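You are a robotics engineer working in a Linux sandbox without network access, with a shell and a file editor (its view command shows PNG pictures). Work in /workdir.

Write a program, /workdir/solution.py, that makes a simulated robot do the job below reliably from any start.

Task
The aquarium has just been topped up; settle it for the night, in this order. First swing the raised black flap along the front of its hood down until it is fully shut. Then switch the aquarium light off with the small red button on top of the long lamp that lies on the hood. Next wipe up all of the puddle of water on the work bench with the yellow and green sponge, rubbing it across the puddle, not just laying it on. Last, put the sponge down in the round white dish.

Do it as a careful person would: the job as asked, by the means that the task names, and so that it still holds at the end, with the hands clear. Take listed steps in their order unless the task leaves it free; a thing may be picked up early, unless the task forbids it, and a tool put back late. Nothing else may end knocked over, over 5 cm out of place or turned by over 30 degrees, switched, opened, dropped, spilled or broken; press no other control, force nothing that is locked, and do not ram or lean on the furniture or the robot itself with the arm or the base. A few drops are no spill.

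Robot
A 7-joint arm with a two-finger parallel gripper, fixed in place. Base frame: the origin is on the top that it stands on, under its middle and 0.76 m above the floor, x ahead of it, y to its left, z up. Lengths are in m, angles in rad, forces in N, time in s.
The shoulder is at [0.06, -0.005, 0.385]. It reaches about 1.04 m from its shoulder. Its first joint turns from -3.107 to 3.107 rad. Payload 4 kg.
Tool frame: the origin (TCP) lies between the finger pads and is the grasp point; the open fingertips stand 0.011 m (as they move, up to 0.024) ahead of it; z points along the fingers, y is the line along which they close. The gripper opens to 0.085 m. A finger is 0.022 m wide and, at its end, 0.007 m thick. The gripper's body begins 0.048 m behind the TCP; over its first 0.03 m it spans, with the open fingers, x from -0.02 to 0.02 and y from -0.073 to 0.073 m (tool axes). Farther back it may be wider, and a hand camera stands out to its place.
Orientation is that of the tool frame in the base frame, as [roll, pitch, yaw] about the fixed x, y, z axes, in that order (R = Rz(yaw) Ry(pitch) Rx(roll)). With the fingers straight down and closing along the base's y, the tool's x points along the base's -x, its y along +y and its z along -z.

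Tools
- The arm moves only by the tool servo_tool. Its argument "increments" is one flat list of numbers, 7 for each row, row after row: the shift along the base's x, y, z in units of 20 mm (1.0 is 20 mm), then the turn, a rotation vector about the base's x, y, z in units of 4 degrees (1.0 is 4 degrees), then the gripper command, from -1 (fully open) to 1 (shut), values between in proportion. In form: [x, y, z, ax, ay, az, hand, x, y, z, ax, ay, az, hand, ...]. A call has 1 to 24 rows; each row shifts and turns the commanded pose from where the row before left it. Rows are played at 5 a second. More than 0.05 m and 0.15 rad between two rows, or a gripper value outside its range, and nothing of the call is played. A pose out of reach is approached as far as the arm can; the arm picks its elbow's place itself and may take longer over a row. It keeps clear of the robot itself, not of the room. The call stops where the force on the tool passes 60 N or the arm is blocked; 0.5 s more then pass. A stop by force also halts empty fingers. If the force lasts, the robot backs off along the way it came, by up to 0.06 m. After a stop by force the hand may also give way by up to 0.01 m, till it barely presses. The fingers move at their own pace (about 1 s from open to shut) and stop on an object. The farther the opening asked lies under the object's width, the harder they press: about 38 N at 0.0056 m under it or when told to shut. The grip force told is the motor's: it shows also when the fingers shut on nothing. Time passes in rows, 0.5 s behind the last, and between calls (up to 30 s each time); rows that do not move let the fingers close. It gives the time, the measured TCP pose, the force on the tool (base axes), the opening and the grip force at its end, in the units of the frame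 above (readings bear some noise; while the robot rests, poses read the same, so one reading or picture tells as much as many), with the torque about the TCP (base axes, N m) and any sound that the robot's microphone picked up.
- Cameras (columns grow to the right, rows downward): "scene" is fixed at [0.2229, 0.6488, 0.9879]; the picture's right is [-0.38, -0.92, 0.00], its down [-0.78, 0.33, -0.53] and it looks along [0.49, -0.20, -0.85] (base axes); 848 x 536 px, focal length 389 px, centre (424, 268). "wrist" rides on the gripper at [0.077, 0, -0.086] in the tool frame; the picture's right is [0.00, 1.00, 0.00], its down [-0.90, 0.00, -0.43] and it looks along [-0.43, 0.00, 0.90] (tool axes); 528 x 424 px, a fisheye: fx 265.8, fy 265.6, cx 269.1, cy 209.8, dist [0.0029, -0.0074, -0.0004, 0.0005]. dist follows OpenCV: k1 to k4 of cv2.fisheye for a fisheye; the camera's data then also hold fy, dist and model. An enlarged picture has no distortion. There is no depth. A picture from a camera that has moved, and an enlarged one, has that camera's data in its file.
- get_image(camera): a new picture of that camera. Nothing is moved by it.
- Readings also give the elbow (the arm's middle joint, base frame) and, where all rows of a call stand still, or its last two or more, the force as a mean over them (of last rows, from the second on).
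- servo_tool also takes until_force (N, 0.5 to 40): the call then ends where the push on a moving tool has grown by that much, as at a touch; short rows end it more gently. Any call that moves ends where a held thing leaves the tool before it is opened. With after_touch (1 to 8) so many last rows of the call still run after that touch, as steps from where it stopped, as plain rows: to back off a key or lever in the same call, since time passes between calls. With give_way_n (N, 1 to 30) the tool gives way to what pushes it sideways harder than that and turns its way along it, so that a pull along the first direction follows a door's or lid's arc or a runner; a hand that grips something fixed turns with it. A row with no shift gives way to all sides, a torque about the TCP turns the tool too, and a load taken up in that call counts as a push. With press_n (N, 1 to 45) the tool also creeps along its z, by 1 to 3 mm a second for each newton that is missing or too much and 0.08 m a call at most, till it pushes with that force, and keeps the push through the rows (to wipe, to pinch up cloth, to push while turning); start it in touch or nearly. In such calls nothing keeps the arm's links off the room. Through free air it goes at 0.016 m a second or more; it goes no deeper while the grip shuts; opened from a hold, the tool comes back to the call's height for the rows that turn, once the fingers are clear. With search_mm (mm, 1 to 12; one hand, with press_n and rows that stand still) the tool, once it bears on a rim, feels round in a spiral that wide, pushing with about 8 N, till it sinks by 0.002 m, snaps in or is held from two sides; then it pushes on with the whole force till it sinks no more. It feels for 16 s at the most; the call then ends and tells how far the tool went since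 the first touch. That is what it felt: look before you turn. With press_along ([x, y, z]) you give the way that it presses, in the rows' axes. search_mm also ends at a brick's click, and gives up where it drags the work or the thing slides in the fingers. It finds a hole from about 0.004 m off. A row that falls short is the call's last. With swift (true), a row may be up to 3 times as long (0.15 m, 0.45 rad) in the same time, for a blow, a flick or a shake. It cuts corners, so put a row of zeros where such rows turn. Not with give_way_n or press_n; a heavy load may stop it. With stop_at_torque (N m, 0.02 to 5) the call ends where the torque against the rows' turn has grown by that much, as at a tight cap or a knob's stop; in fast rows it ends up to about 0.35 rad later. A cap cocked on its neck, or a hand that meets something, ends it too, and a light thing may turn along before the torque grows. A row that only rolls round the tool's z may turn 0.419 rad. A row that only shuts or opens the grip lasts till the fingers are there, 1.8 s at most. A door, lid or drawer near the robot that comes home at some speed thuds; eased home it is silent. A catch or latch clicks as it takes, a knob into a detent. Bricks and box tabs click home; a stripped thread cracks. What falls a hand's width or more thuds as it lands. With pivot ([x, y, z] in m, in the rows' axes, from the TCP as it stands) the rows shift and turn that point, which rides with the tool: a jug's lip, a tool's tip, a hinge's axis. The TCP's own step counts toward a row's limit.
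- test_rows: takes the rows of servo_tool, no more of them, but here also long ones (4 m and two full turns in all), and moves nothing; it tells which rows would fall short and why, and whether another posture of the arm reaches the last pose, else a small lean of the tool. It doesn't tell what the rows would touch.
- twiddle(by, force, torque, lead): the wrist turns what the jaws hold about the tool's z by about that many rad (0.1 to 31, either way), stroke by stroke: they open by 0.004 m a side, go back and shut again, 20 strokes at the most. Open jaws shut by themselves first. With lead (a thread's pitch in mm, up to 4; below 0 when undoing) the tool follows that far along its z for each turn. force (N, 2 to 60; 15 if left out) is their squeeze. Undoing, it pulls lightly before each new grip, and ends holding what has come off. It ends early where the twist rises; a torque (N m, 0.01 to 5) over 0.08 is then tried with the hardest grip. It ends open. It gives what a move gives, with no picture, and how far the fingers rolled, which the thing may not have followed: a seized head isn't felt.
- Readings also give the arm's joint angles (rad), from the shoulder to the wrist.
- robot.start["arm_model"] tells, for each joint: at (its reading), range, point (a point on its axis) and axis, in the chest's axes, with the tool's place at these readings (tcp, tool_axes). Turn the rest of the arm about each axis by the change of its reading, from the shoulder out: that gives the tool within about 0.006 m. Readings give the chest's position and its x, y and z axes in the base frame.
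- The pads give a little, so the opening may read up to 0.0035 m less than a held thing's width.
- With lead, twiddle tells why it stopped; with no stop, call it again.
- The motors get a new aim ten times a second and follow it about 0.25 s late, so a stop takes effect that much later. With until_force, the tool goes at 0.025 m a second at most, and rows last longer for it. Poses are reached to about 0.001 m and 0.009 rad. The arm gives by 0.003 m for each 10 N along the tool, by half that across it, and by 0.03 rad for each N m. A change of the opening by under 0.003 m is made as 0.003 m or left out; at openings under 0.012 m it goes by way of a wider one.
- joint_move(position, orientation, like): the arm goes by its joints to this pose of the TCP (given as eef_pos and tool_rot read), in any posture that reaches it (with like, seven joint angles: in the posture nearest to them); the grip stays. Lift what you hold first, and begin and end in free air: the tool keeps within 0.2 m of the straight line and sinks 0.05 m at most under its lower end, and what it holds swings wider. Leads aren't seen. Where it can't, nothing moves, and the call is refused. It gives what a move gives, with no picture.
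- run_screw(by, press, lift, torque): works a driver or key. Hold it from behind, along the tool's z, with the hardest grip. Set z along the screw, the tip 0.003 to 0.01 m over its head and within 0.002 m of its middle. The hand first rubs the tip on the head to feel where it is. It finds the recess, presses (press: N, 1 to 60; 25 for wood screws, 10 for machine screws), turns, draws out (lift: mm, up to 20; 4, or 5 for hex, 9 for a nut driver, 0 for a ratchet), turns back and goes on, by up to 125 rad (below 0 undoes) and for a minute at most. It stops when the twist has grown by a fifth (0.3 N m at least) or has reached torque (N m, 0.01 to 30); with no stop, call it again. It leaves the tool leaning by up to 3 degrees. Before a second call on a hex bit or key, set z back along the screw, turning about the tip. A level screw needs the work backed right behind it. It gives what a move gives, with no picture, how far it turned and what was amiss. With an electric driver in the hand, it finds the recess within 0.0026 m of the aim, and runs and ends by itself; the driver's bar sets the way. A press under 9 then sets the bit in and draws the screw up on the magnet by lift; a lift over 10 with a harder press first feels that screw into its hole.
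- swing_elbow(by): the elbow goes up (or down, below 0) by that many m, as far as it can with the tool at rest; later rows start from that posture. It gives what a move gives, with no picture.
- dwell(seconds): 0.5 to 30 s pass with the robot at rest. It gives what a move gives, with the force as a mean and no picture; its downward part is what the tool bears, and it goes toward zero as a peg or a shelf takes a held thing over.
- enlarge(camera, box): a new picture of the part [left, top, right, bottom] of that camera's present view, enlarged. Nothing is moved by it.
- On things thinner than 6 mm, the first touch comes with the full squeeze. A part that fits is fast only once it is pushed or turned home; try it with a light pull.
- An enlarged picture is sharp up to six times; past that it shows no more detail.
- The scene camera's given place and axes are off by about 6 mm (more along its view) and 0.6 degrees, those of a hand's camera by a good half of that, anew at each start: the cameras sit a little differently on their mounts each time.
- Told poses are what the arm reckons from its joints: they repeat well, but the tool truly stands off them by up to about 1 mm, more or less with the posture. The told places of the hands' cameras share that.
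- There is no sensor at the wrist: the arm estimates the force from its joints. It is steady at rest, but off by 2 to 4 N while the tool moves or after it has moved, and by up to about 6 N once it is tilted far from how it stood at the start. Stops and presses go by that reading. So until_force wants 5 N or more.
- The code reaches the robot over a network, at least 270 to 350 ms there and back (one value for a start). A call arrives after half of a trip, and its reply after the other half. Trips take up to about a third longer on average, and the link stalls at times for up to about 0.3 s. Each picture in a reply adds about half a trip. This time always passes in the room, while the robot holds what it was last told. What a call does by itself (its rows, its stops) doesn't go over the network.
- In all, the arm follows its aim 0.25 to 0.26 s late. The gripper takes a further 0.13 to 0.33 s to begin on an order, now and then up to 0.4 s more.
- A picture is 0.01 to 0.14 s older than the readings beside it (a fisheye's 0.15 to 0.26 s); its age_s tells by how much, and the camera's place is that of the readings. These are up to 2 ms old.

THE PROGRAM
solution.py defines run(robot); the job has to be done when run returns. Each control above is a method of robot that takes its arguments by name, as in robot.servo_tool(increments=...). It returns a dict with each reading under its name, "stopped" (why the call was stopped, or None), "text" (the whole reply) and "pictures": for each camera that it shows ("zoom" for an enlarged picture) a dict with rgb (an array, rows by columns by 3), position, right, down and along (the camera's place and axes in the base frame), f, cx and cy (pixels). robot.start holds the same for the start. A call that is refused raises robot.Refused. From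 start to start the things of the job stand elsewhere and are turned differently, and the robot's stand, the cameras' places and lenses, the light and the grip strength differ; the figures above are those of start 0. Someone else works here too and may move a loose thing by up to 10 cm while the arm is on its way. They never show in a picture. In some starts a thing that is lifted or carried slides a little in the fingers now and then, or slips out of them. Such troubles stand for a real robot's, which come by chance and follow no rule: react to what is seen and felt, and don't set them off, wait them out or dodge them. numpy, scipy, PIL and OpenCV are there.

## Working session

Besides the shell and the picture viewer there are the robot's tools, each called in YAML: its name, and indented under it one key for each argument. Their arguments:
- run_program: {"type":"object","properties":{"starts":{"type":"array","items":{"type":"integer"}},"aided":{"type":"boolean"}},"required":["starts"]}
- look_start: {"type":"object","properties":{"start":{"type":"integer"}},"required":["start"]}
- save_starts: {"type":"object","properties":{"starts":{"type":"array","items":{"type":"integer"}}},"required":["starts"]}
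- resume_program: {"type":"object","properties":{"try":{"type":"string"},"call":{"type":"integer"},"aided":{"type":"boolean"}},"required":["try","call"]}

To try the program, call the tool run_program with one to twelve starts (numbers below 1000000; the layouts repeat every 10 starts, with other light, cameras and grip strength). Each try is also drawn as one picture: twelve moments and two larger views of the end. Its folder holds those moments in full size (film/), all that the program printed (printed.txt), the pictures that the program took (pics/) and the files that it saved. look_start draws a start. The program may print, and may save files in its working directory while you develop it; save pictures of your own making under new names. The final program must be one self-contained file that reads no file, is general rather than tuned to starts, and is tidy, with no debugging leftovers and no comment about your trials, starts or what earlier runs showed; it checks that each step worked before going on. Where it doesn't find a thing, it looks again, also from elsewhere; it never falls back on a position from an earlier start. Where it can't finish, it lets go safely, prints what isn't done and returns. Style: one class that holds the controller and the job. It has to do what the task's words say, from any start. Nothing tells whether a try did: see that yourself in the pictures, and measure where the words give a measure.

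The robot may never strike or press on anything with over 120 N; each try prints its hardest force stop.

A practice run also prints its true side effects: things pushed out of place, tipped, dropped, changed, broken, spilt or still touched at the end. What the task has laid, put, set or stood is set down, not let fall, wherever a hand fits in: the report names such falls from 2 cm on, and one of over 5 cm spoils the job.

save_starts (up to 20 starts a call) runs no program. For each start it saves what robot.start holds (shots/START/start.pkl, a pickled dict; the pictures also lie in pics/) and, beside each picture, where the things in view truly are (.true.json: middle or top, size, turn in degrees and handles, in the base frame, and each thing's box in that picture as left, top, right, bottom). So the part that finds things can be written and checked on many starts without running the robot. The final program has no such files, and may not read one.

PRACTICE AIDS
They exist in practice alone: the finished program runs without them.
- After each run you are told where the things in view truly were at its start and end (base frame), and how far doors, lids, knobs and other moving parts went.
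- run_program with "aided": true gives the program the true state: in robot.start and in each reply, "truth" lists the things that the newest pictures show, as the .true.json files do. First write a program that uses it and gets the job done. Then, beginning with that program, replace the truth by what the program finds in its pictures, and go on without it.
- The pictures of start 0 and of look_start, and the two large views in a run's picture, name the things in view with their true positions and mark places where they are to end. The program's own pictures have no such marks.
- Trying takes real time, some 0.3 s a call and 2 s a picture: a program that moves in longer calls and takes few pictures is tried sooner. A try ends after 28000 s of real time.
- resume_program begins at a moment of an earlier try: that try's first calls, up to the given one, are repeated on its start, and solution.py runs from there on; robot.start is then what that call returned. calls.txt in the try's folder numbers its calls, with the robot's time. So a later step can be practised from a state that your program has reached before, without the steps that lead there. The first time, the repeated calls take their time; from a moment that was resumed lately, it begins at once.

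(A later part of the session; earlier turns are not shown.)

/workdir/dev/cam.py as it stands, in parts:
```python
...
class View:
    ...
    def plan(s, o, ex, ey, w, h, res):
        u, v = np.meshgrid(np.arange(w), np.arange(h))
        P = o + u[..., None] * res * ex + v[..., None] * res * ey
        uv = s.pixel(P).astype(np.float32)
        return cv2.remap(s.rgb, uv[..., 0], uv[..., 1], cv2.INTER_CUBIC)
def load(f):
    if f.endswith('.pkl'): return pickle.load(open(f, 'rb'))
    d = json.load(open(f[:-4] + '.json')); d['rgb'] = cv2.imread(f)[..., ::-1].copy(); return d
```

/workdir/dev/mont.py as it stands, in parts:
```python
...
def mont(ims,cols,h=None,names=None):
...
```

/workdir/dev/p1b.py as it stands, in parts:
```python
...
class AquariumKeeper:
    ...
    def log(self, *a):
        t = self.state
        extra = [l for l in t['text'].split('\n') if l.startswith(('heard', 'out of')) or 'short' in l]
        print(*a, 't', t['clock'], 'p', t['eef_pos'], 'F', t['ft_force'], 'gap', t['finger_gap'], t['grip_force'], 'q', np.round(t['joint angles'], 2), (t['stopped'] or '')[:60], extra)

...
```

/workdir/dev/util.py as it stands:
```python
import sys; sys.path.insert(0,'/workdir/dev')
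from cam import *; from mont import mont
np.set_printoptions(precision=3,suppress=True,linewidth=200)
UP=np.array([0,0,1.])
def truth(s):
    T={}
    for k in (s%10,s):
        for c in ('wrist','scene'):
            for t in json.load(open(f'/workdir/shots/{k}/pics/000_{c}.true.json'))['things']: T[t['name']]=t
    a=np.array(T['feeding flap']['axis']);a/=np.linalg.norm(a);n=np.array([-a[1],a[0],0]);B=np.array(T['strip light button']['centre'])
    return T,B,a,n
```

run_program:
  starts: [2,24]
  aided: true

```text
start 2: the program ran to its end; ended at 82 s after 54 calls; force stops 0; side effects: sponge was laid on the spill, not wiped over it; picture: runs/011_start2/film.png
truly, at the start (base frame, m): feeding flap middle [0.877, -0.362, 0.373], turned to 85.0 degrees (shut 0.0, open 100.0); strip light button middle [0.711, -0.44, 0.385], slid to -0.0 (shut 0.0, open 0.003); sponge middle [0.159, -0.21, 0.016]; plastic dish middle [0.251, -0.452, 0.025], turned -99.0 degrees
truly, at the end (base frame, m): feeding flap middle [0.877, -0.325, 0.332], turned to -0.0 degrees (shut 0.0, open 100.0); strip light button middle [0.711, -0.441, 0.385], slid to -0.0 (shut 0.0, open 0.003); sponge middle [0.159, -0.21, 0.016]; plastic dish middle [0.251, -0.452, 0.025], turned -99.0 degrees; short woodgrain strip middle [-0.043, -0.168, 0.004], turned -180.0 degrees; lid middle [0.09, -0.5, 0.104], turned 180.0 degrees; long woodgrain strip middle [-0.18, -0.202, 0.004], turned 180.0 degrees; waxed backing board middle [-0.18, -0.2, 0.002], turned 180.0 degrees; wide woodgrain strip middle [-0.18, -0.248, 0.004], turned -180.0 degrees; narrow woodgrain strip middle [-0.18, -0.137, 0.004], turned 180.0 degrees; bare light housing middle [-0.18, -0.374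, 0.025], turned 180.0 degrees
truly, parts that move: feeding flap turns from 0 (shut) to 100 (open) degrees: 85 at the start, -0 to 85 on the way, -0 at the end; strip light button slides from 0 (shut) to 3 (open) mm: -0 at the start, -0 to 2 on the way, -0 at the end; filter button slides from 0 (shut) to 3 (open) mm: -0 at the start, -0 to -0 on the way, -0 at the end
72  1.13  0.14 -0.83]  ['heard: thud']
   flap [-0.0]
servo 5 {} t 46.2 p [0.6998, -0.2583, 0.3527] F [0.8, 1.7, -1.5] gap 0.0248 0.1 q [ 0.59  0.99  1.11  1.72  1.12  0.18 -0.83]  []
   flap [-0.0]
servo 5 {} t 48.5 p [0.6995, -0.2506, 0.3525] F [-0.7, 0.7, -1.0] gap 0.0248 0.1 q [ 0.61  0.99  1.12  1.73  1.12  0.18 -0.84]  []
   flap [-0.0]
servo 1 {} t 50.0 p [0.6989, -0.2306, 0.353] F [0.0, 3.4, -0.8] gap 0.0248 0.0 q [ 0.62  0.94  1.04  1.72  1.09  0.27 -0.79]  []
servo 2 {} t 51.2 p [0.6994, -0.23, 0.4232] F [0.2, 0.6, -0.8] gap 0.0248 0.2 q [ 0.59  0.76  0.96  1.67  1.06  0.4  -0.58]  []
servo 9 {} t 54.6 p [0.7081, -0.305, 0.4095] F [-0.9, 0.2, -0.2] gap 0.0 24.4 q [-0.73  0.66 -0.32  1.12 -0.13  0.85  0.59]  []
servo 1 {} t 56.4 p [0.7075, -0.3063, 0.3774] F [0.9, 1.1, -1.0] gap 0.0 24.6 q [-0.75  0.69 -0.34  1.17 -0.14  0.78  0.63]  []
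servo 10 {'until_force': 8} t 59.0 p [0.7071, -0.3065, 0.36] F [-0.6, 1.4, 1.5] gap 0.0 24.0 q [-0.74  0.7  -0.32  1.21 -0.14  0.74  0.63] stopped in row 9: the force on the tool changed by as much a []
flap height -0.0514
servo 3 {} t 60.4 p [0.7067, -0.3061, 0.439] F [-0.1, 0.4, -1.1] gap 0.0 24.1 q [-0.72  0.65 -0.3   1.03 -0.13  0.95  0.57]  []
servo 6 {} t 62.6 p [0.512, -0.336, 0.5076] F [-0.4, 1.8, -0.9] gap 0.0851 0.2 q [-1.3   0.3  -0.49  1.48 -0.5   0.95  1.07]  []
servo 6 {} t 65.2 p [0.7085, -0.4357, 0.45] F [-1.1, -0.1, -0.6] gap 0.0 24.0 q [-0.81  0.93 -0.27  0.44 -0.17  1.31  0.7 ]  []
servo 1 {} t 66.3 p [0.7068, -0.4363, 0.4274] F [-0.5, 0.3, -0.3] gap 0.0 24.0 q [-0.82  0.9  -0.27  0.58 -0.17  1.2   0.72]  []
servo 11 {'until_force': 10} t 69.4 p [0.7071, -0.4356, 0.4117] F [-0.2, 1.1, 3.1] gap 0.0 20.0 q [-0.83  0.9  -0.28  0.64 -0.18  1.14  0.74] stopped in row 11: the force on the tool changed by as much  ['heard: click']
button height 0.00030000000000002247
servo 1 {} t 70.4 p [0.707, -0.4348, 0.4484] F [0.4, 1.0, -0.3] gap 0.0 24.5 q [-0.81  0.93 -0.27  0.46 -0.17  1.3   0.7 ]  []
servo 6 {} t 72.7 p [0.5121, -0.3364, 0.5079] F [0.5, 0.7, 0.2] gap 0.0848 0.1 q [-1.3   0.29 -0.48  1.48 -0.51  0.95  1.08]  []
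servo 7 {} t 75.4 p [0.4159, -0.186, 0.4494] F [-0.2, -3.0, -1.2] gap 0.0848 0.0 q [-0.81  0.16 -0.39  1.56  0.07  1.33 -0.06]  []
servo 8 {} t 78.4 p [0.2572, -0.2431, 0.2199] F [1.2, -0.1, -0.1] gap 0.0848 0.1 q [-1.07  0.33 -0.2   2.19  0.09  0.64 -0.08]  []
servo 4 {} t 81.1 p [0.1595, -0.2098, 0.1161] F [0.1, -1.5, 0.4] gap 0.0848 0.0 q [-1.19  0.64 -0.09  2.31  0.12  0.46 -0.12]  []

start 24: the program ran to its end; ended at 86 s after 54 calls; force stops 0; side effects: sponge was laid on the spill, not wiped over it; picture: runs/011_start24/film.png
truly, at the start (base frame, m): feeding flap middle [0.877, -0.362, 0.373], turned to 85.0 degrees (shut 0.0, open 100.0); strip light button middle [0.711, -0.44, 0.385], slid to -0.0 (shut 0.0, open 0.003); sponge middle [0.175, -0.314, 0.016]; plastic dish middle [0.297, -0.469, 0.025], turned 86.0 degrees
truly, at the end (base frame, m): feeding flap middle [0.877, -0.326, 0.332], turned to -0.0 degrees (shut 0.0, open 100.0); sponge middle [0.175, -0.314, 0.016]; plastic dish middle [0.297, -0.469, 0.025], turned 86.0 degrees; lid middle [0.09, -0.5, 0.104], turned 180.0 degrees; fish flakes middle [0.09, -0.5, 0.055], turned 180.0 degrees; short woodgrain strip middle [-0.043, -0.168, 0.004], turned 180.0 degrees; filter plug middle [0.09, -0.638, 0.14], turned 180.0 degrees; bare light housing middle [-0.18, -0.374, 0.025], turned 180.0 degrees; wide woodgrain strip middle [-0.18, -0.248, 0.004], turned 180.0 degrees; long woodgrain strip middle [-0.18, -0.202, 0.004], turned 180.0 degrees; waxed backing board middle [-0.18, -0.2, 0.002], turned 180.0 degrees; narrow woodgrain strip middle [-0.18, -0.137, 0.004], turned 180.0 degrees; roll of teak film middle [-0.21, -0.494, 0.034], turned -179.0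 degrees
truly, parts that move: feeding flap turns from 0 (shut) to 100 (open) degrees: 85 at the start, -0 to 85 on the way, -0 at the end; strip light button slides from 0 (shut) to 3 (open) mm: -0 at the start, -0 to 0.9 on the way, -0 at the end; filter button slides from 0 (shut) to 3 (open) mm: -0 at the start, -0 to -0 on the way, -0 at the end
 -0.61]  []
   flap [2.1]
servo 4 {} t 48.4 p [0.7, -0.266, 0.3505] F [0.0, -0.9, -0.4] gap 0.0247 0.1 q [ 0.61  1.04  1.19  1.73  0.86  0.09 -0.61]  ['heard: thud']
   flap [-0.0]
servo 4 {} t 50.6 p [0.7001, -0.2577, 0.3505] F [-0.1, -1.0, -0.7] gap 0.0247 0.1 q [ 0.63  1.04  1.19  1.73  0.85  0.1  -0.61]  []
   flap [-0.0]
servo 1 {} t 52.2 p [0.7002, -0.2368, 0.3499] F [0.3, -0.4, -1.7] gap 0.0247 0.1 q [ 0.65  1.    1.13  1.72  0.9   0.19 -0.64]  []
servo 2 {} t 54.2 p [0.7004, -0.2376, 0.4196] F [0.2, 0.1, 0.4] gap 0.0247 0.1 q [ 0.62  0.82  1.05  1.66  0.9   0.34 -0.48]  []
servo 9 {} t 57.0 p [0.7076, -0.3133, 0.4108] F [1.8, 0.4, -0.4] gap 0.0 30.6 q [-0.73  0.67 -0.29  1.09 -0.18  0.87  0.63]  []
servo 1 {} t 58.7 p [0.7071, -0.3133, 0.3756] F [1.4, -0.1, -1.1] gap 0.0 30.5 q [-0.74  0.7  -0.29  1.16 -0.18  0.79  0.65]  []
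servo 10 {'until_force': 8} t 61.4 p [0.7074, -0.3131, 0.3588] F [0.9, -0.2, 0.4] gap 0.0 27.4 q [-0.74  0.71 -0.3   1.2  -0.18  0.74  0.67] stopped in row 9: the force on the tool changed by as much a []
flap height -0.05109999999999998
servo 3 {} t 63.6 p [0.7073, -0.3134, 0.4377] F [1.8, -1.0, -0.3] gap 0.0 30.3 q [-0.71  0.66 -0.26  1.01 -0.16  0.96  0.6 ]  []
servo 6 {} t 65.8 p [0.5115, -0.3435, 0.5047] F [1.0, -0.6, -0.3] gap 0.0852 0.0 q [-1.27  0.3  -0.44  1.47 -0.52  0.96  1.09]  []
servo 6 {} t 68.4 p [0.7074, -0.4439, 0.4509] F [0.5, -0.1, -0.7] gap 0.0 30.6 q [-0.8   0.96 -0.23  0.38 -0.2   1.35  0.71]  []
servo 1 {} t 69.5 p [0.7067, -0.4439, 0.4277] F [1.6, 0.8, 0.2] gap 0.0 30.1 q [-0.82  0.93 -0.24  0.53 -0.21  1.23  0.74]  []
servo 11 {'until_force': 10} t 72.2 p [0.7072, -0.4433, 0.4115] F [0.6, 0.1, 2.3] gap 0.0 28.3 q [-0.82  0.92 -0.24  0.6  -0.21  1.16  0.76] stopped in row 10: the force on the tool changed by as much  ['heard: click']
button height 0.0015999999999999903
servo 1 {} t 73.3 p [0.7063, -0.4436, 0.4465] F [1.1, 0.2, -2.1] gap 0.0 30.7 q [-0.8   0.95 -0.23  0.4  -0.2   1.34  0.71]  []
servo 6 {} t 75.6 p [0.5121, -0.3424, 0.5078] F [0.9, 0.0, -1.4] gap 0.0852 0.0 q [-1.27  0.3  -0.44  1.47 -0.53  0.96  1.09]  []
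servo 7 {} t 78.6 p [0.4073, -0.2073, 0.4493] F [0.2, 0.0, 1.3] gap 0.0852 0.0 q [-0.82  0.17 -0.33  1.55  0.06  1.33 -0.06]  []
servo 8 {} t 81.7 p [0.2505, -0.2469, 0.2196] F [-0.2, 0.9, 1.6] gap 0.0852 0.3 q [-1.06  0.32 -0.17  2.21  0.09  0.62 -0.11]  []
servo 4 {} t 85.0 p [0.1758, -0.3142, 0.1167] F [0.8, 0.7, 0.7] gap 0.0852 0.1 q [-1.25  0.73 -0.04  1.97  0.03  0.7  -0.04]  []
```

```bash
cd /workdir; for s in 2 24; do grep -v cand runs/011_start$s/printed.txt | cut -c1-190 | head -36; echo; done; ls runs/011_start2/pics | grep png | tr '\n' ' '
```

```text
tank votes 1.6630966663360596
joint t 8.5 p [0.5309, -0.307, 0.5801] F [-1.2, 2.4, -1.0] gap 0.0851 0.0 q [-0.5   0.05  0.1   1.56 -0.04  0.71  0.04]  []
servo 3 {} t 10.4 p [0.5814, -0.2071, 0.5805] F [-1.0, 0.6, -0.7] gap 0.0851 0.1 q [-0.27  0.07 -0.01  1.54  0.34  0.77 -0.47]  []
  contrast 112.535774
  edge 0.1415 1.0
ERR far [ 3.2  3.7 -4.7] 0.09
servo 5 {} t 13.7 p [0.6038, -0.317, 0.5004] F [-1.3, 1.0, -1.9] gap 0.0851 0.1 q [-1.1   0.44 -0.57  1.3  -0.22  0.9   0.73]  []
servo 3 {} t 15.6 p [0.6546, -0.4165, 0.4701] F [-0.4, 0.6, 0.3] gap 0.0851 0.0 q [-1.02  0.72 -0.5   0.91 -0.14  1.03  0.76]  []
  contrast 131.98495
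  edge 0.1384 1.0
ERR near [ 0.7  4.5 -5.1] 0.09
servo 2 {} t 17.8 p [0.7068, -0.4071, 0.4448] F [-1.1, 0.7, -2.1] gap 0.0077 0.8 q [-0.84  0.85 -0.4   0.65 -0.05  1.18  0.65]  []
servo 1 {} t 18.9 p [0.7078, -0.4083, 0.4187] F [-0.4, -0.4, -0.7] gap 0.0 24.1 q [-0.85  0.85 -0.41  0.74 -0.06  1.08  0.67]  []
servo 12 {'until_force': 7} t 20.8 p [0.7075, -0.4079, 0.4084] F [0.5, 0.1, 0.8] gap 0.0 22.4 q [-0.86  0.85 -0.41  0.77 -0.06  1.06  0.68] stopped in row 6: the force on the tool changed by
lamp 0.38325016218149166
servo 2 {} t 22.0 p [0.7077, -0.4072, 0.458] F [-1.6, -0.1, -1.7] gap 0.0 24.3 q [-0.82  0.86 -0.4   0.6  -0.05  1.22  0.64]  []
servo 2 {} t 23.7 p [0.7, -0.3515, 0.4546] F [0.0, -0.7, -1.3] gap 0.0248 0.1 q [-0.73  0.72 -0.34  0.82  0.02  1.13  0.55]  []
   flap [85.0]
servo 9 {'until_force': 8} t 27.0 p [0.7, -0.3547, 0.4117] F [-1.0, 2.5, -0.4] gap 0.0248 0.0 q [-0.74  0.74 -0.33  0.93  0.03  1.    0.56]  []
   flap [85.0]
servo 16 {'until_force': 15} t 31.7 p [0.6992, -0.3064, 0.3901] F [0.0, 2.8, 0.4] gap 0.0248 0.2 q [ 0.02  0.59  0.41  1.54  0.78  0.4  -0.16]  []
   flap [40.0]
servo 9 {'until_force': 15} t 34.9 p [0.6997, -0.2807, 0.3708] F [-0.8, 1.7, -1.3] gap 0.0248 0.5 q [ 0.55  0.95  1.12  1.71  1.15  0.14 -0.81]  []
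   flap [20.5]
servo 10 {'until_force': 7} t 38.6 p [0.7, -0.2828, 0.353] F [-1.3, 2.0, -0.5] gap 0.0253 0.2 q [ 0.56  1.01  1.15  1.72  1.14  0.11 -0.86]  []
   flap [7.7]
drop -0.01861747057845492
servo 5 {} t 41.4 p [0.7, -0.2745, 0.353] F [-0.9, 2.0, -2.0] gap 0.0248 0.2 q [ 0.58  1.02  1.16  1.73  1.14  0.1  -0.86]  []
   flap [5.0]
servo 5 {} t 43.7 p [0.7001, -0.2662, 0.3529] F [-1.8, 2.1, -0.6] gap 0.0248 0.1 q [ 0.58  0.98  1.12  1.72  1.13  0.14 -0.83]  ['heard: thud']
   flap [-0.0]
servo 5 {} t 46.2 p [0.6998, -0.2583, 0.3527] F [0.8, 1.7, -1.5] gap 0.0248 0.1 q [ 0.59  0.99  1.11  1.72  1.12  0.18 -0.83]  []
   flap [-0.0]
servo 5 {} t 48.5 p [0.6995, -0.2506, 0.3525] F [-0.7, 0.7, -1.0] gap 0.0248 0.1 q [ 0.61  0.99  1.12  1.73  1.12  0.18 -0.84]  []
   flap [-0.0]
servo 1 {} t 50.0 p [0.6989, -0.2306, 0.353] F [0.0, 3.4, -0.8] gap 0.0248 0.0 q [ 0.62  0.94  1.04  1.72  1.09  0.27 -0.79]  []

tank votes 1.3870119899511337
joint t 8.5 p [0.5121, -0.3359, 0.5801] F [1.5, -0.2, -1.2] gap 0.0852 0.0 q [-0.55  0.05  0.09  1.56  0.    0.71 -0.01]  []
servo 3 {} t 11.2 p [0.5703, -0.2403, 0.5803] F [0.1, -0.9, -1.5] gap 0.0852 0.1 q [-0.32  0.08 -0.02  1.53  0.36  0.78 -0.5 ]  []
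  contrast 136.1311
  edge 0.1415 1.0
ERR far [ 0.1 -4.2 -9.2] 0.0
servo 6 {} t 14.6 p [0.6007, -0.3246, 0.4958] F [2.2, 0.9, -0.7] gap 0.0852 0.1 q [-1.09  0.44 -0.53  1.3  -0.26  0.9   0.77]  []
servo 3 {} t 17.3 p [0.6509, -0.4233, 0.4662] F [2.7, -0.3, -0.8] gap 0.0852 0.0 q [-1.01  0.72 -0.46  0.92 -0.18  1.03  0.79]  []
  contrast 143.41052
  edge 0.1387 1.0
ERR near [ 0.5 -3.6 -9.4] -0.03
servo 2 {} t 20.6 p [0.7081, -0.4155, 0.4406] F [0.7, -0.8, -1.5] gap 0.0 30.7 q [-0.83  0.87 -0.36  0.61 -0.09  1.19  0.67]  []
servo 1 {} t 21.8 p [0.707, -0.4163, 0.412] F [2.0, -0.1, -1.2] gap 0.0 30.7 q [-0.84  0.87 -0.37  0.72 -0.09  1.1   0.7 ]  []
servo 11 {'until_force': 7} t 23.9 p [0.7068, -0.4162, 0.4069] F [1.3, 0.0, 0.7] gap 0.0 30.7 q [-0.86  0.86 -0.37  0.77 -0.1   1.05  0.7 ] stopped in row 6: the force on the tool changed by
lamp 0.38175016218149166
servo 2 {} t 25.2 p [0.7068, -0.4155, 0.4568] F [0.5, 0.7, 0.2] gap 0.0 30.8 q [-0.82  0.87 -0.35  0.56 -0.09  1.24  0.66]  []
servo 2 {} t 26.9 p [0.7, -0.3597, 0.453] F [2.5, -1.2, 0.1] gap 0.0247 0.1 q [-0.72  0.73 -0.29  0.8  -0.    1.13  0.57]  []
   flap [85.0]
servo 9 {'until_force': 8} t 30.1 p [0.6999, -0.3621, 0.4103] F [0.2, -0.5, -1.1] gap 0.0247 0.1 q [-0.74  0.74 -0.3   0.91 -0.01  1.02  0.59]  []
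   flap [85.0]
servo 16 {'until_force': 15} t 34.5 p [0.6989, -0.314, 0.3884] F [-0.1, -0.5, -1.0] gap 0.0247 0.4 q [ 0.04  0.6   0.47  1.54  0.72  0.36 -0.12]  []
   flap [43.3]
servo 9 {'until_force': 15} t 37.6 p [0.6996, -0.2896, 0.3702] F [0.0, -0.6, 0.4] gap 0.0252 0.4 q [ 0.56  0.99  1.19  1.71  0.89  0.07 -0.58]  []
   flap [22.3]
servo 11 {'until_force': 7} t 41.6 p [0.7002, -0.2893, 0.3533] F [-1.4, 0.2, 4.7] gap 0.0247 0.1 q [ 0.56  1.04  1.2   1.72  0.87  0.05 -0.61]  []
   flap [11.5]
drop -0.016817470578454896
servo 4 {} t 44.1 p [0.6999, -0.2815, 0.3509] F [-0.7, -0.4, 1.3] gap 0.0247 0.1 q [ 0.57  1.03  1.18  1.71  0.87  0.09 -0.6 ]  []
   flap [7.3]
servo 4 {} t 46.4 p [0.7003, -0.2736, 0.3501] F [-0.2, 0.4, -1.7] gap 0.0252 0.5 q [ 0.59  1.03  1.18  1.72  0.86  0.09 -0.61]  []
   flap [2.1]
servo 4 {} t 48.4 p [0.7, -0.266, 0.3505] F [0.0, -0.9, -0.4] gap 0.0247 0.1 q [ 0.61  1.04  1.19  1.73  0.86  0.09 -0.61]  ['heard: thud']
   flap [-0.0]
servo 4 {} t 50.6 p [0.7001, -0.2577, 0.3505] F [-0.1, -1.0, -0.7] gap 0.0247 0.1 q [ 0.63  1.04  1.19  1.73  0.85  0.1  -0.61]  []
   flap [-0.0]
servo 1 {} t 52.2 p [0.7002, -0.2368, 0.3499] F [0.3, -0.4, -1.7] gap 0.0247 0.1 q [ 0.65  1.    1.13  1.72  0.9   0.19 -0.64]  []

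000_scene.png 000_wrist.png 003_wrist.png 005_wrist.png 006_wrist.png 009_wrist.png 011_wrist.png 018_wrist.png 021_wrist.png 024_wrist.png 026_wrist.png 027_scene.png 029_wrist.png 030_scene.png 032_wrist.png 034_wrist.png 037_wrist.png 039_wrist.png 049_wrist.png 057_wrist.png 059_wrist.png 062_wrist.png 063_wrist.png 065_wrist.png 
```

```bash
cd /workdir; cat > dev/t6.py <<'EOF'
from util import *
ims=[];ch=[]
for s in range(80):
    T,B,a,n=truth(s); B[2]=0
    v=View(load(f'shots/{s}/start.pkl')['pictures']['wrist'])
    im=v.plan(B-a*.35+n*.42,-n,-a,130,100,.002)
    f=cv2.GaussianBlur(im.astype(np.float32),(0,0),1)+1
    c=np.log(f[...,2]/f[...,0])
    pud=np.median(c[35:55,68:85]); bg=np.median(c[20:80,20:50]);
    L=np.log(f.mean(2))
    ch.append((s,pud,bg,pud-bg,np.median(L[35:55,68:85])-np.median(L[20:80,20:50]),*np.median(f[20:80,20:50],(0,1))))
    ims.append(np.hstack([im[...,::-1],np.dstack([np.clip((c-bg)*400+100,0,255).astype(np.uint8)]*3)]))
ch=np.array(ch); print(ch.min(0),ch.max(0),np.median(ch,0),sep='\n')
cv2.imwrite('v/m.png',mont(ims,7,None,list(range(80))))
EOF
python3 dev/t6.py
```

```text
[  0.     -0.521  -0.755   0.08   -0.07  103.3    78.009  68.562]
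[ 79.     -0.294  -0.434   0.277   0.461 255.284 216.92  165.12 ]
[ 39.5    -0.41   -0.611   0.189   0.002 175.376 136.195  95.112]
```

View /workdir/v/m.png

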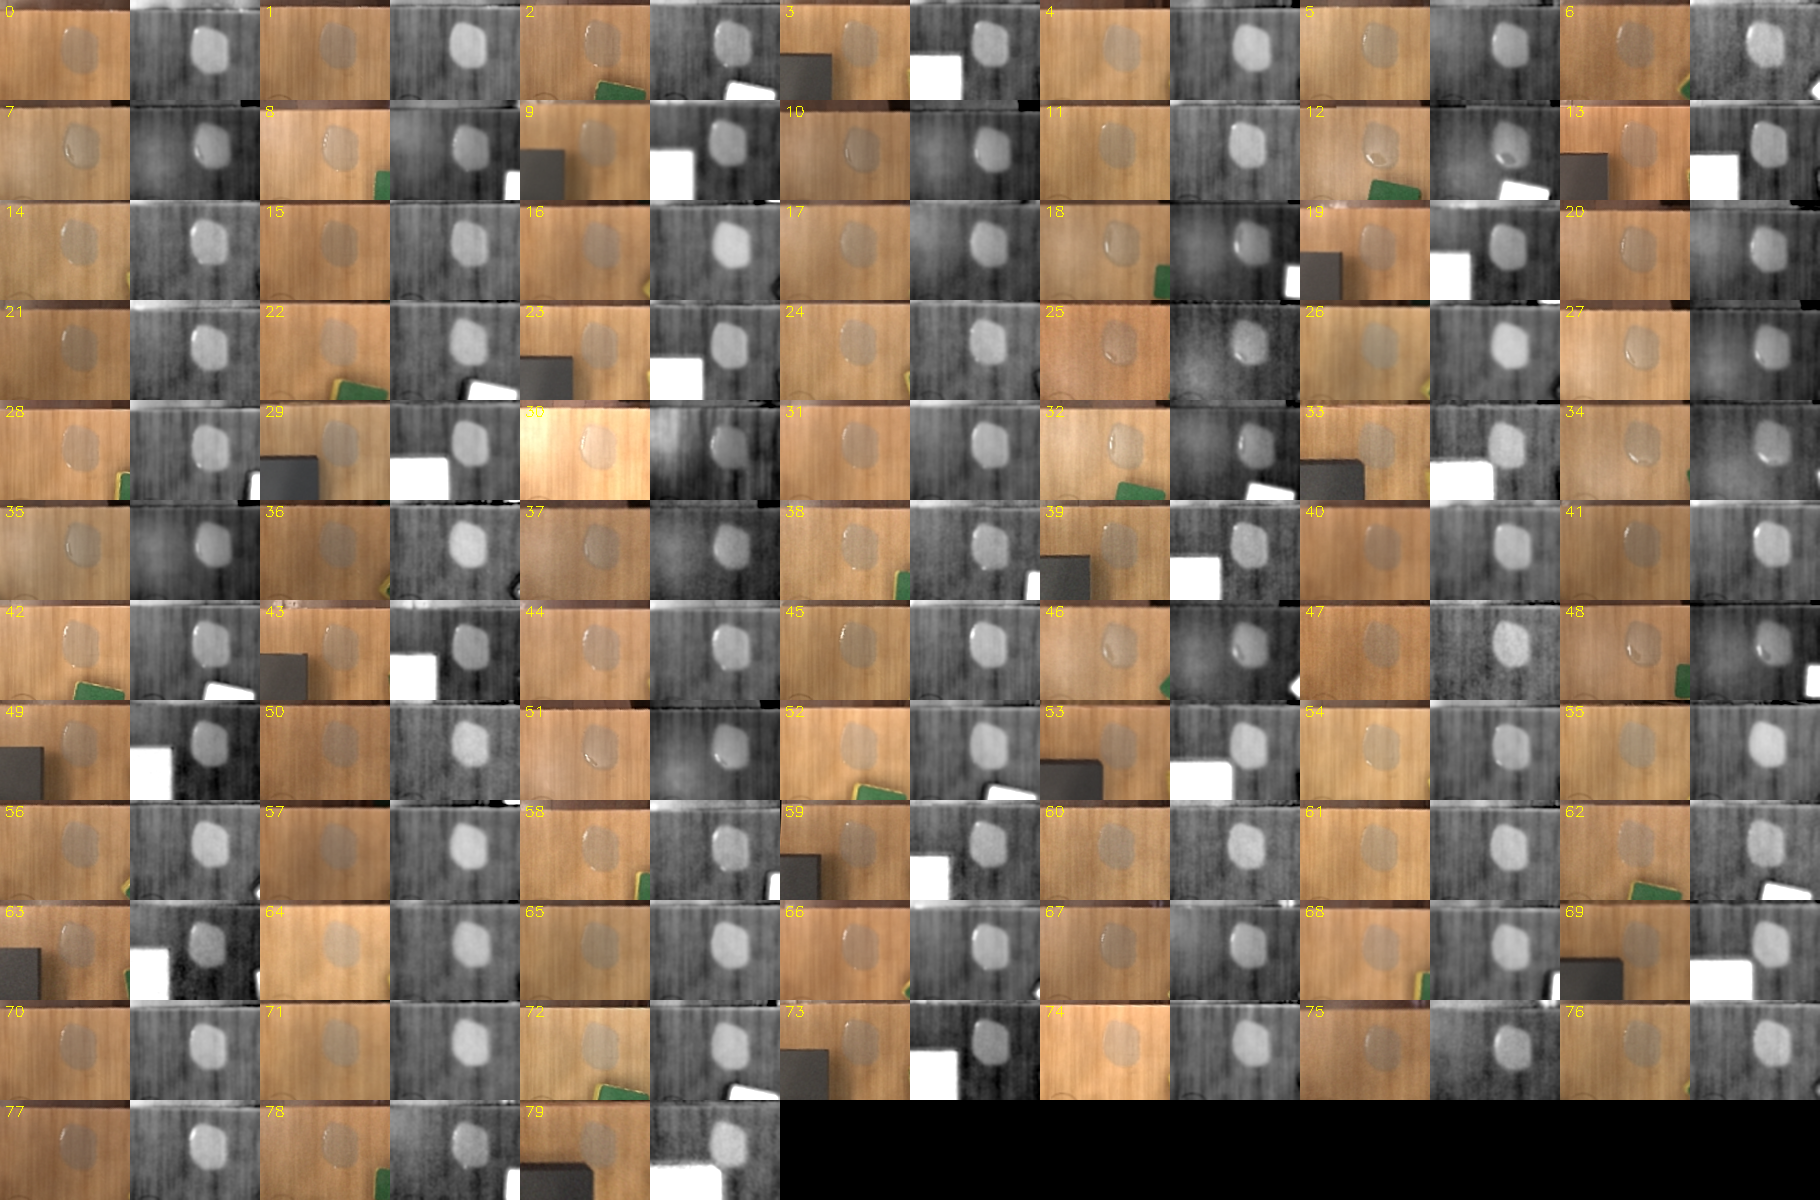

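```bash
cd /workdir; ls; ls dev runs; cat dev/p1b.py
```

```text
dev
pics
runs
shots
solution.py
start0
v
dev:
base.py
cam.py
ex1.py
ex2.py
ex3.py
mont.py
p1.py
p1b.py
t1.py
t2.py
t3.py
t4.py
t5.py
t6.py
util.py

runs:
002_start8
003_start0
004_start0
005_start0
006_start0
010_start17
010_start2
010_start3
010_start5
011_start2
011_start24
import cv2
import numpy as np
from scipy.spatial.transform import Rotation

UP = np.array([0.0, 0.0, 1.0])


def unit(v):
    return np.asarray(v, float) / np.linalg.norm(v)


def heading(angle):
    return np.array([np.cos(angle), np.sin(angle), 0.0])


def bearing(v):
    return float(np.arctan2(v[1], v[0]))


def wrap(angle):
    return (angle + np.pi) % (2 * np.pi) - np.pi


def hand_axes(facing, pitch):
    """Tool axes with the camera toward `facing` and the fingers pitched that way from straight down."""
    z = facing * np.sin(pitch) - UP * np.cos(pitch)
    x = facing * np.cos(pitch) + UP * np.sin(pitch)
    return np.column_stack([x, np.cross(z, x), z])


def disc(radius):
    return cv2.getStructuringElement(cv2.MORPH_ELLIPSE, (2 * radius + 1, 2 * radius + 1))


class AquariumKeeper:
    OPEN, SHUT = -1.0, 1.0
    TIP_EDGE = np.array([-0.011, 0.0, 0.023])
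    HINGE_FRONT, HINGE_DOWN = 0.074, 0.052
    OPENING_FRONT = 0.143

    def __init__(self, robot):
        self.robot = robot
        self.state = robot.start
        self.grip = self.OPEN
        self.shoulder = np.array(robot.start["arm_model"]["point"][1]) + robot.start["chest position"]
        self.button = self.along = self.front = None

    # ---- motion
    @property
    def tcp(self):
        return np.array(self.state["eef_pos"], float)

    @property
    def axes(self):
        return Rotation.from_euler("xyz", self.state["tool_rot"]).as_matrix()

    def rows(self, path, step, turn=0.13):
        rows, (p0, r0) = [], (self.tcp, self.axes)
        for p1, r1 in path:
            shift, spin = p1 - p0, Rotation.from_matrix(r1 @ r0.T).as_rotvec()
            n = max(1, int(np.ceil(max(np.linalg.norm(shift) / step, np.linalg.norm(spin) / turn))))
            rows += [[*(shift / n / 0.02), *(np.degrees(spin) / n / 4), self.grip]] * n
            p0, r0 = p1, r1
        return rows

    def play(self, rows, **options):
        for i in range(0, len(rows), 24):
            self.state = self.robot.servo_tool(increments=np.ravel(rows[i:i + 24]).tolist(), **options)
            self.log('servo', len(rows), options)
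            if self.state["stopped"] or "out of reach" in self.state["text"]:
                return False
        return True

    def log(self, *a):
        t = self.state
        extra = [l for l in t['text'].split('\n') if l.startswith(('heard', 'out of')) or 'short' in l]
        print(*a, 't', t['clock'], 'p', t['eef_pos'], 'F', t['ft_force'], 'gap', t['finger_gap'], t['grip_force'], 'q', np.round(t['joint angles'], 2), (t['stopped'] or '')[:60], extra)

    def follow(self, path, step=0.04, **options):
        return self.play(self.rows(path, step), **options)

    def move(self, position, axes=None, step=0.04, **options):
        return self.follow([(position, self.axes if axes is None else axes)], step, **options)

    def around(self, azimuth, radius, height):
        return self.shoulder * [1, 1, 0] + heading(azimuth) * radius + UP * height

    def unfold(self, azimuth, radius, height, pitch):
        position, axes = self.around(azimuth, radius, height), hand_axes(heading(azimuth), pitch)
        self.state = self.robot.joint_move(position=position.tolist(), orientation=Rotation.from_matrix(axes).as_euler("xyz").tolist(),
                                           like=[azimuth, 0.0, 0.0, 1.7, 0.0, 1.44 - pitch, 0.0])
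        self.log('joint')

    # ---- cameras
    def picture(self, camera="wrist"):
        r = self.robot.get_image(camera=camera)
        if 'heard' in r['text']: print('PIC', r['text'])
        return r["pictures"][camera]

    @staticmethod
    def lens(pic):
        axes = np.array([pic["right"], pic["down"], pic["along"]], float)
        return axes, np.array([pic["f"], pic.get("fy", pic["f"])]), np.array([pic["cx"], pic["cy"]])

    @staticmethod
    def bend(pic, angle):
        return angle * np.polyval([*pic["dist"][::-1], 1.0], angle * angle)

    def pixel(self, pic, points):
        axes, focal, centre = self.lens(pic)
        q = (np.asarray(points, float) - pic["position"]) @ axes.T
        if pic.get("model") == "fisheye":
            off = np.maximum(np.hypot(q[..., 0], q[..., 1]), 1e-9)
            scale = self.bend(pic, np.minimum(np.arctan2(off, q[..., 2]), 1.6)) / off
        else:
            scale = 1 / np.maximum(q[..., 2], 1e-3)
        return q[..., :2] * scale[..., None] * focal + centre

    def ray(self, pic, pixels):
        axes, focal, centre = self.lens(pic)
        m = (np.asarray(pixels, float) - centre) / focal
        off = np.maximum(np.linalg.norm(m, axis=-1, keepdims=True), 1e-9)
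        if pic.get("model") == "fisheye":
            angle = off
            for _ in range(5):
                angle = angle + off - self.bend(pic, angle)
        else:
            angle = np.arctan(off)
        return np.concatenate([m / off * np.sin(angle), np.cos(angle)], -1) @ axes

    def sample(self, pic, image, points):
        uv = self.pixel(pic, points).astype(np.float32)
        return cv2.remap(image, uv[..., 0], uv[..., 1], cv2.INTER_LINEAR)

    @staticmethod
    def meet(origins, rays):
        across = [np.eye(3) - np.outer(d, d) for d in rays]
        point = np.linalg.lstsq(sum(across), sum(m @ o for m, o in zip(across, origins)), rcond=None)[0]
        return point, max(np.linalg.norm(m @ (point - o)) for m, o in zip(across, origins))

    # ---- aquarium
    @staticmethod
    def lit_gravel(pic):
        image = pic["rgb"].astype(np.float32)
        r, g, b = cv2.split(cv2.GaussianBlur(image, (0, 0), 2))
        grey = image.mean(2)
        grain = np.abs(cv2.GaussianBlur(grey, (0, 0), 0.8) - cv2.GaussianBlur(grey, (0, 0), 2.5))
        mask = (g > 100) & (r > g) & (b > 0.95 * g) & (r + b > 2.06 * g) & (cv2.GaussianBlur(grain, (0, 0), 3) > 4)
        return mask.astype(np.float32)

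    def find_tank(self, pics):
        steps = np.arange(-1.1, 1.1, 0.02)
        x, y = np.meshgrid(steps, steps)
        votes = np.zeros(x.shape)
        for pic in pics:
            density = cv2.GaussianBlur(self.lit_gravel(pic), (0, 0), 12)
            for z in (0.1, 0.2):
                votes += self.sample(pic, density, np.dstack([x, y, np.full(x.shape, z)])) / 2
        votes[np.abs(np.hypot(x, y) - 0.8) > 0.3] = 0
        best = np.unravel_index(votes.argmax(), votes.shape)
        print('tank votes', votes[best])
        return np.array([x[best], y[best], 0.0]) if votes[best] > 0.3 else None

    def red_spots(self, pic):
        image = cv2.GaussianBlur(pic["rgb"].astype(np.float32), (0, 0), 0.7)
        r, g, b = cv2.split(image)
        redness = r - np.maximum(g, b)
        count, labels, stats, _ = cv2.connectedComponentsWithStats(((redness > 0.3 * r) & (redness > 25)).astype(np.uint8))
        spots = []
        for i in range(1, count):
            area = stats[i, cv2.CC_STAT_AREA]
            if not 10 <= area <= 2500:
                continue
            blob = (labels == i).astype(np.uint8)
            halo = cv2.dilate(blob, disc(2)) > 0
            ring = (cv2.dilate(blob, disc(3 + int(0.6 * area ** 0.5))) > 0) & ~halo
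            level = np.percentile(redness[blob > 0], 75)
            if np.percentile(redness[ring], 90) > 0.3 * level or np.percentile(r[ring], 90) > 0.8 * np.median(r[blob > 0]):
                continue
            v, u = np.nonzero(halo & (redness > 0.5 * level))
            spots.append((self.ray(pic, [u.mean(), v.mean()]), np.sqrt(len(u)) / pic["f"]))
        return spots

    def find_button(self, first, second):
        found, others = [], self.red_spots(second)
        for ray1, span1 in self.red_spots(first):
            for ray2, span2 in others:
                point, miss = self.meet([first["position"], second["position"]], [ray1, ray2])
                sizes = np.array([span1 * ((point - first["position"]) @ ray1), span2 * ((point - second["position"]) @ ray2)])
                print('  cand', point.round(4), round(miss, 4), sizes.round(4))
                if miss < 0.005 and np.all(np.abs(sizes - 0.016) < 0.006) and np.linalg.norm(point - self.shoulder) < 1.0:
                    found.append((miss + np.abs(sizes - 0.016).mean(), point))
        return min(found, key=lambda f: f[0])[1] if found else None

    def hood_grid(self, button, along, front, stations, offsets):
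        return (button - UP * self.HINGE_DOWN + np.asarray(stations)[:, None, None] * along
                + np.asarray(offsets)[None, :, None] * front)

    def find_hood(self, pic, button):
        light = cv2.GaussianBlur(pic["rgb"].min(2).astype(np.float32), (0, 0), 0.7)
        stations = np.arange(-0.03, 0.3, 0.01)

        def contrast(along, front):
            strips = self.sample(pic, light, self.hood_grid(button, along, front, stations, [0.0, 0.02, 0.11, 0.12, 0.13]))
            return np.percentile(strips[:, 2:].mean(1), 25) - np.percentile(strips[:, :2], 75)

        outward = bearing(button - self.shoulder)
        options = [(heading(outward + turn), heading(outward + turn + side * np.pi / 2))
                   for turn in np.radians(np.arange(-90, 91, 1.5)) for side in (1, -1)]
        along, front = max(options, key=lambda o: contrast(*o))
        print('  contrast', contrast(along, front))
        if contrast(along, front) < 50:
            return None
        offsets = np.arange(0.11, 0.18, 0.0005)
        for _ in range(2):
            strip = cv2.GaussianBlur(self.sample(pic, light, self.hood_grid(button, along, front, stations, offsets)), (0, 0), 1.5)
            dark = strip < 0.5 * np.percentile(strip[:, :40], 75, axis=1, keepdims=True)
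            rim = cv2.erode(dark.astype(np.uint8), np.ones((1, 9), np.uint8), anchor=(0, 0))
            edge = offsets[rim.argmax(1)]
            slope = np.median([(edge[j] - edge[i]) / (stations[j] - stations[i]) for j in range(len(edge)) for i in range(j - 7)])
            gap = np.median(edge - slope * stations)
            straight = np.mean(np.abs(edge - gap - slope * stations) < 0.003)
            along, front = unit(along + slope * front), unit(front - slope * along)
        print('  edge', round(gap, 4), round(straight, 2))
        return (along, front) if straight > 0.6 and abs(gap - self.OPENING_FRONT) < 0.012 else None

    def hood_point(self, along, front, up):
        return self.button + self.along * along + self.front * front + UP * up

    def cmp(self, tag):
        T = {t['name']: t for t in self.truth}
        B = np.array(T['strip light button']['centre']); a = unit(T['feeding flap']['axis']); n = np.cross(UP, a)
        e = self.button - B
        print('ERR', tag, (np.array([e @ a, e @ n, e[2]]) * 1000).round(1), round(np.degrees(self.along @ n), 2))

    def job(self):
        spot = self.find_tank(self.robot.start["pictures"].values())
        azimuth = bearing(spot - self.shoulder)
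        pitch = np.radians(47)
        self.unfold(azimuth - 0.1, 0.56, 0.58, pitch)
        first = self.picture()
        self.move(self.around(azimuth + 0.1, 0.56, 0.58))
        second = self.picture()
        self.button = self.find_button(first, second)
        self.along, self.front = self.find_hood(second, self.button)
        self.truth = self.robot.get_image(camera='wrist')['truth']
        self.cmp('far')
        axes = hand_axes(self.along, np.radians(40))
        self.move(self.hood_point(-0.11, 0.12, 0.12), axes)
        first = self.picture()
        self.move(self.hood_point(-0.06, 0.02, 0.09), axes)
        second = self.picture()
        self.button = self.find_button(first, second)
        self.along, self.front = self.find_hood(first, self.button)
        self.cmp('near')
        axes = hand_axes(self.along, np.radians(35))
        edge = axes @ self.TIP_EDGE
        self.grip = self.SHUT
        self.move(self.hood_point(0, 0.028, 0.04) - edge, axes)
        self.move(self.hood_point(0, 0.028, 0.012) - edge, axes)
        self.move(self.hood_point(0, 0.028, -0.02) - edge, axes, step=0.003, until_force=7)
        print('lamp', (self.tcp + edge)[2]); self.button[2] = (self.tcp + edge)[2] + 0.003
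        def straddle(angle, reach):
            angle = np.radians(angle); tau = np.radians(30)
            u = self.front * np.cos(angle) + UP * np.sin(angle)
            z = self.along * np.sin(tau) - u * np.cos(tau); x = self.along * np.cos(tau) + u * np.sin(tau)
            R = np.column_stack([x, np.cross(z, x), z])
            return self.hood_point(-0.01, self.HINGE_FRONT, -self.HINGE_DOWN) + u * reach - R @ self.TIP_EDGE, R
        def now():
            print('   flap', [t['now'] for t in self.robot.get_image(camera='wrist')['truth'] if t['name'] == 'feeding flap'])
        self.move(self.tcp + UP * 0.05)
        self.grip = 0.42
        self.move(*straddle(85, 0.095)); now()
        self.move(*straddle(85, 0.053), step=0.005, until_force=8); now()
        self.follow([straddle(f, 0.053) for f in range(80, 44, -5)], step=0.006, until_force=15); now()
        self.follow([straddle(f, 0.053 + (45 - f) * 0.0005) for f in range(40, 24, -5)], step=0.004, until_force=15); now()
        self.robot.get_image(camera='scene')
        p, R = straddle(25, 0.063)
        self.move(p - UP * 0.02, R, step=0.002, until_force=7); now()
        self.robot.get_image(camera='scene')
        print('drop', (self.tcp - p)[2])
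        for k in range(4):
            self.move(self.tcp + self.front * 0.008, R, step=0.002); now()
        self.move(self.tcp + self.front * 0.02 + UP * 0.0, R)
        self.move(self.tcp + UP * 0.07, R)
        self.grip = self.SHUT
        self.move(self.hood_point(0, 0.13, 0.0) - edge, axes)
        self.move(self.hood_point(0, 0.13, -0.035) - edge, axes)
        self.move(self.tcp - UP * 0.03, axes, step=0.003, until_force=8)
        print('flap height', (self.tcp + edge - self.button)[2])
        self.move(self.tcp + UP * 0.08)
        look = self.hood_point(-0.2, 0.1, 0.12), hand_axes(self.along, np.radians(42))
        self.grip = self.OPEN
        self.move(*look); self.picture()
        self.grip = self.SHUT
        self.move(self.hood_point(0, 0, 0.04) - edge, axes)
        self.move(self.hood_point(0, 0, 0.015) - edge, axes)
        self.move(self.hood_point(0, 0, -0.015) - edge, axes, step=0.003, until_force=10)
        print('button height', (self.tcp + edge - self.button)[2])
        self.move(self.tcp + UP * 0.04)
        self.grip = self.OPEN
        self.move(*look); self.picture()
        self.move(self.around(azimuth, 0.4, 0.45), hand_axes(heading(azimuth), 0.1)); self.picture()
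        P = self.hood_point(-0.44, 0.26, 0); az = bearing(P - self.shoulder)
        self.move(self.around(az - 0.2, 0.31, 0.22), hand_axes(heading(az - 0.2), 0.0)); self.picture()
        S = np.array([t for t in self.robot.get_image(camera='wrist')['truth'] if t['name'] == 'sponge'][0]['centre']); az = bearing(S - self.shoulder)
        self.move(S + UP * 0.1, hand_axes(heading(az), -0.26)); self.picture()


def run(robot):
    AquariumKeeper(robot).job()
```

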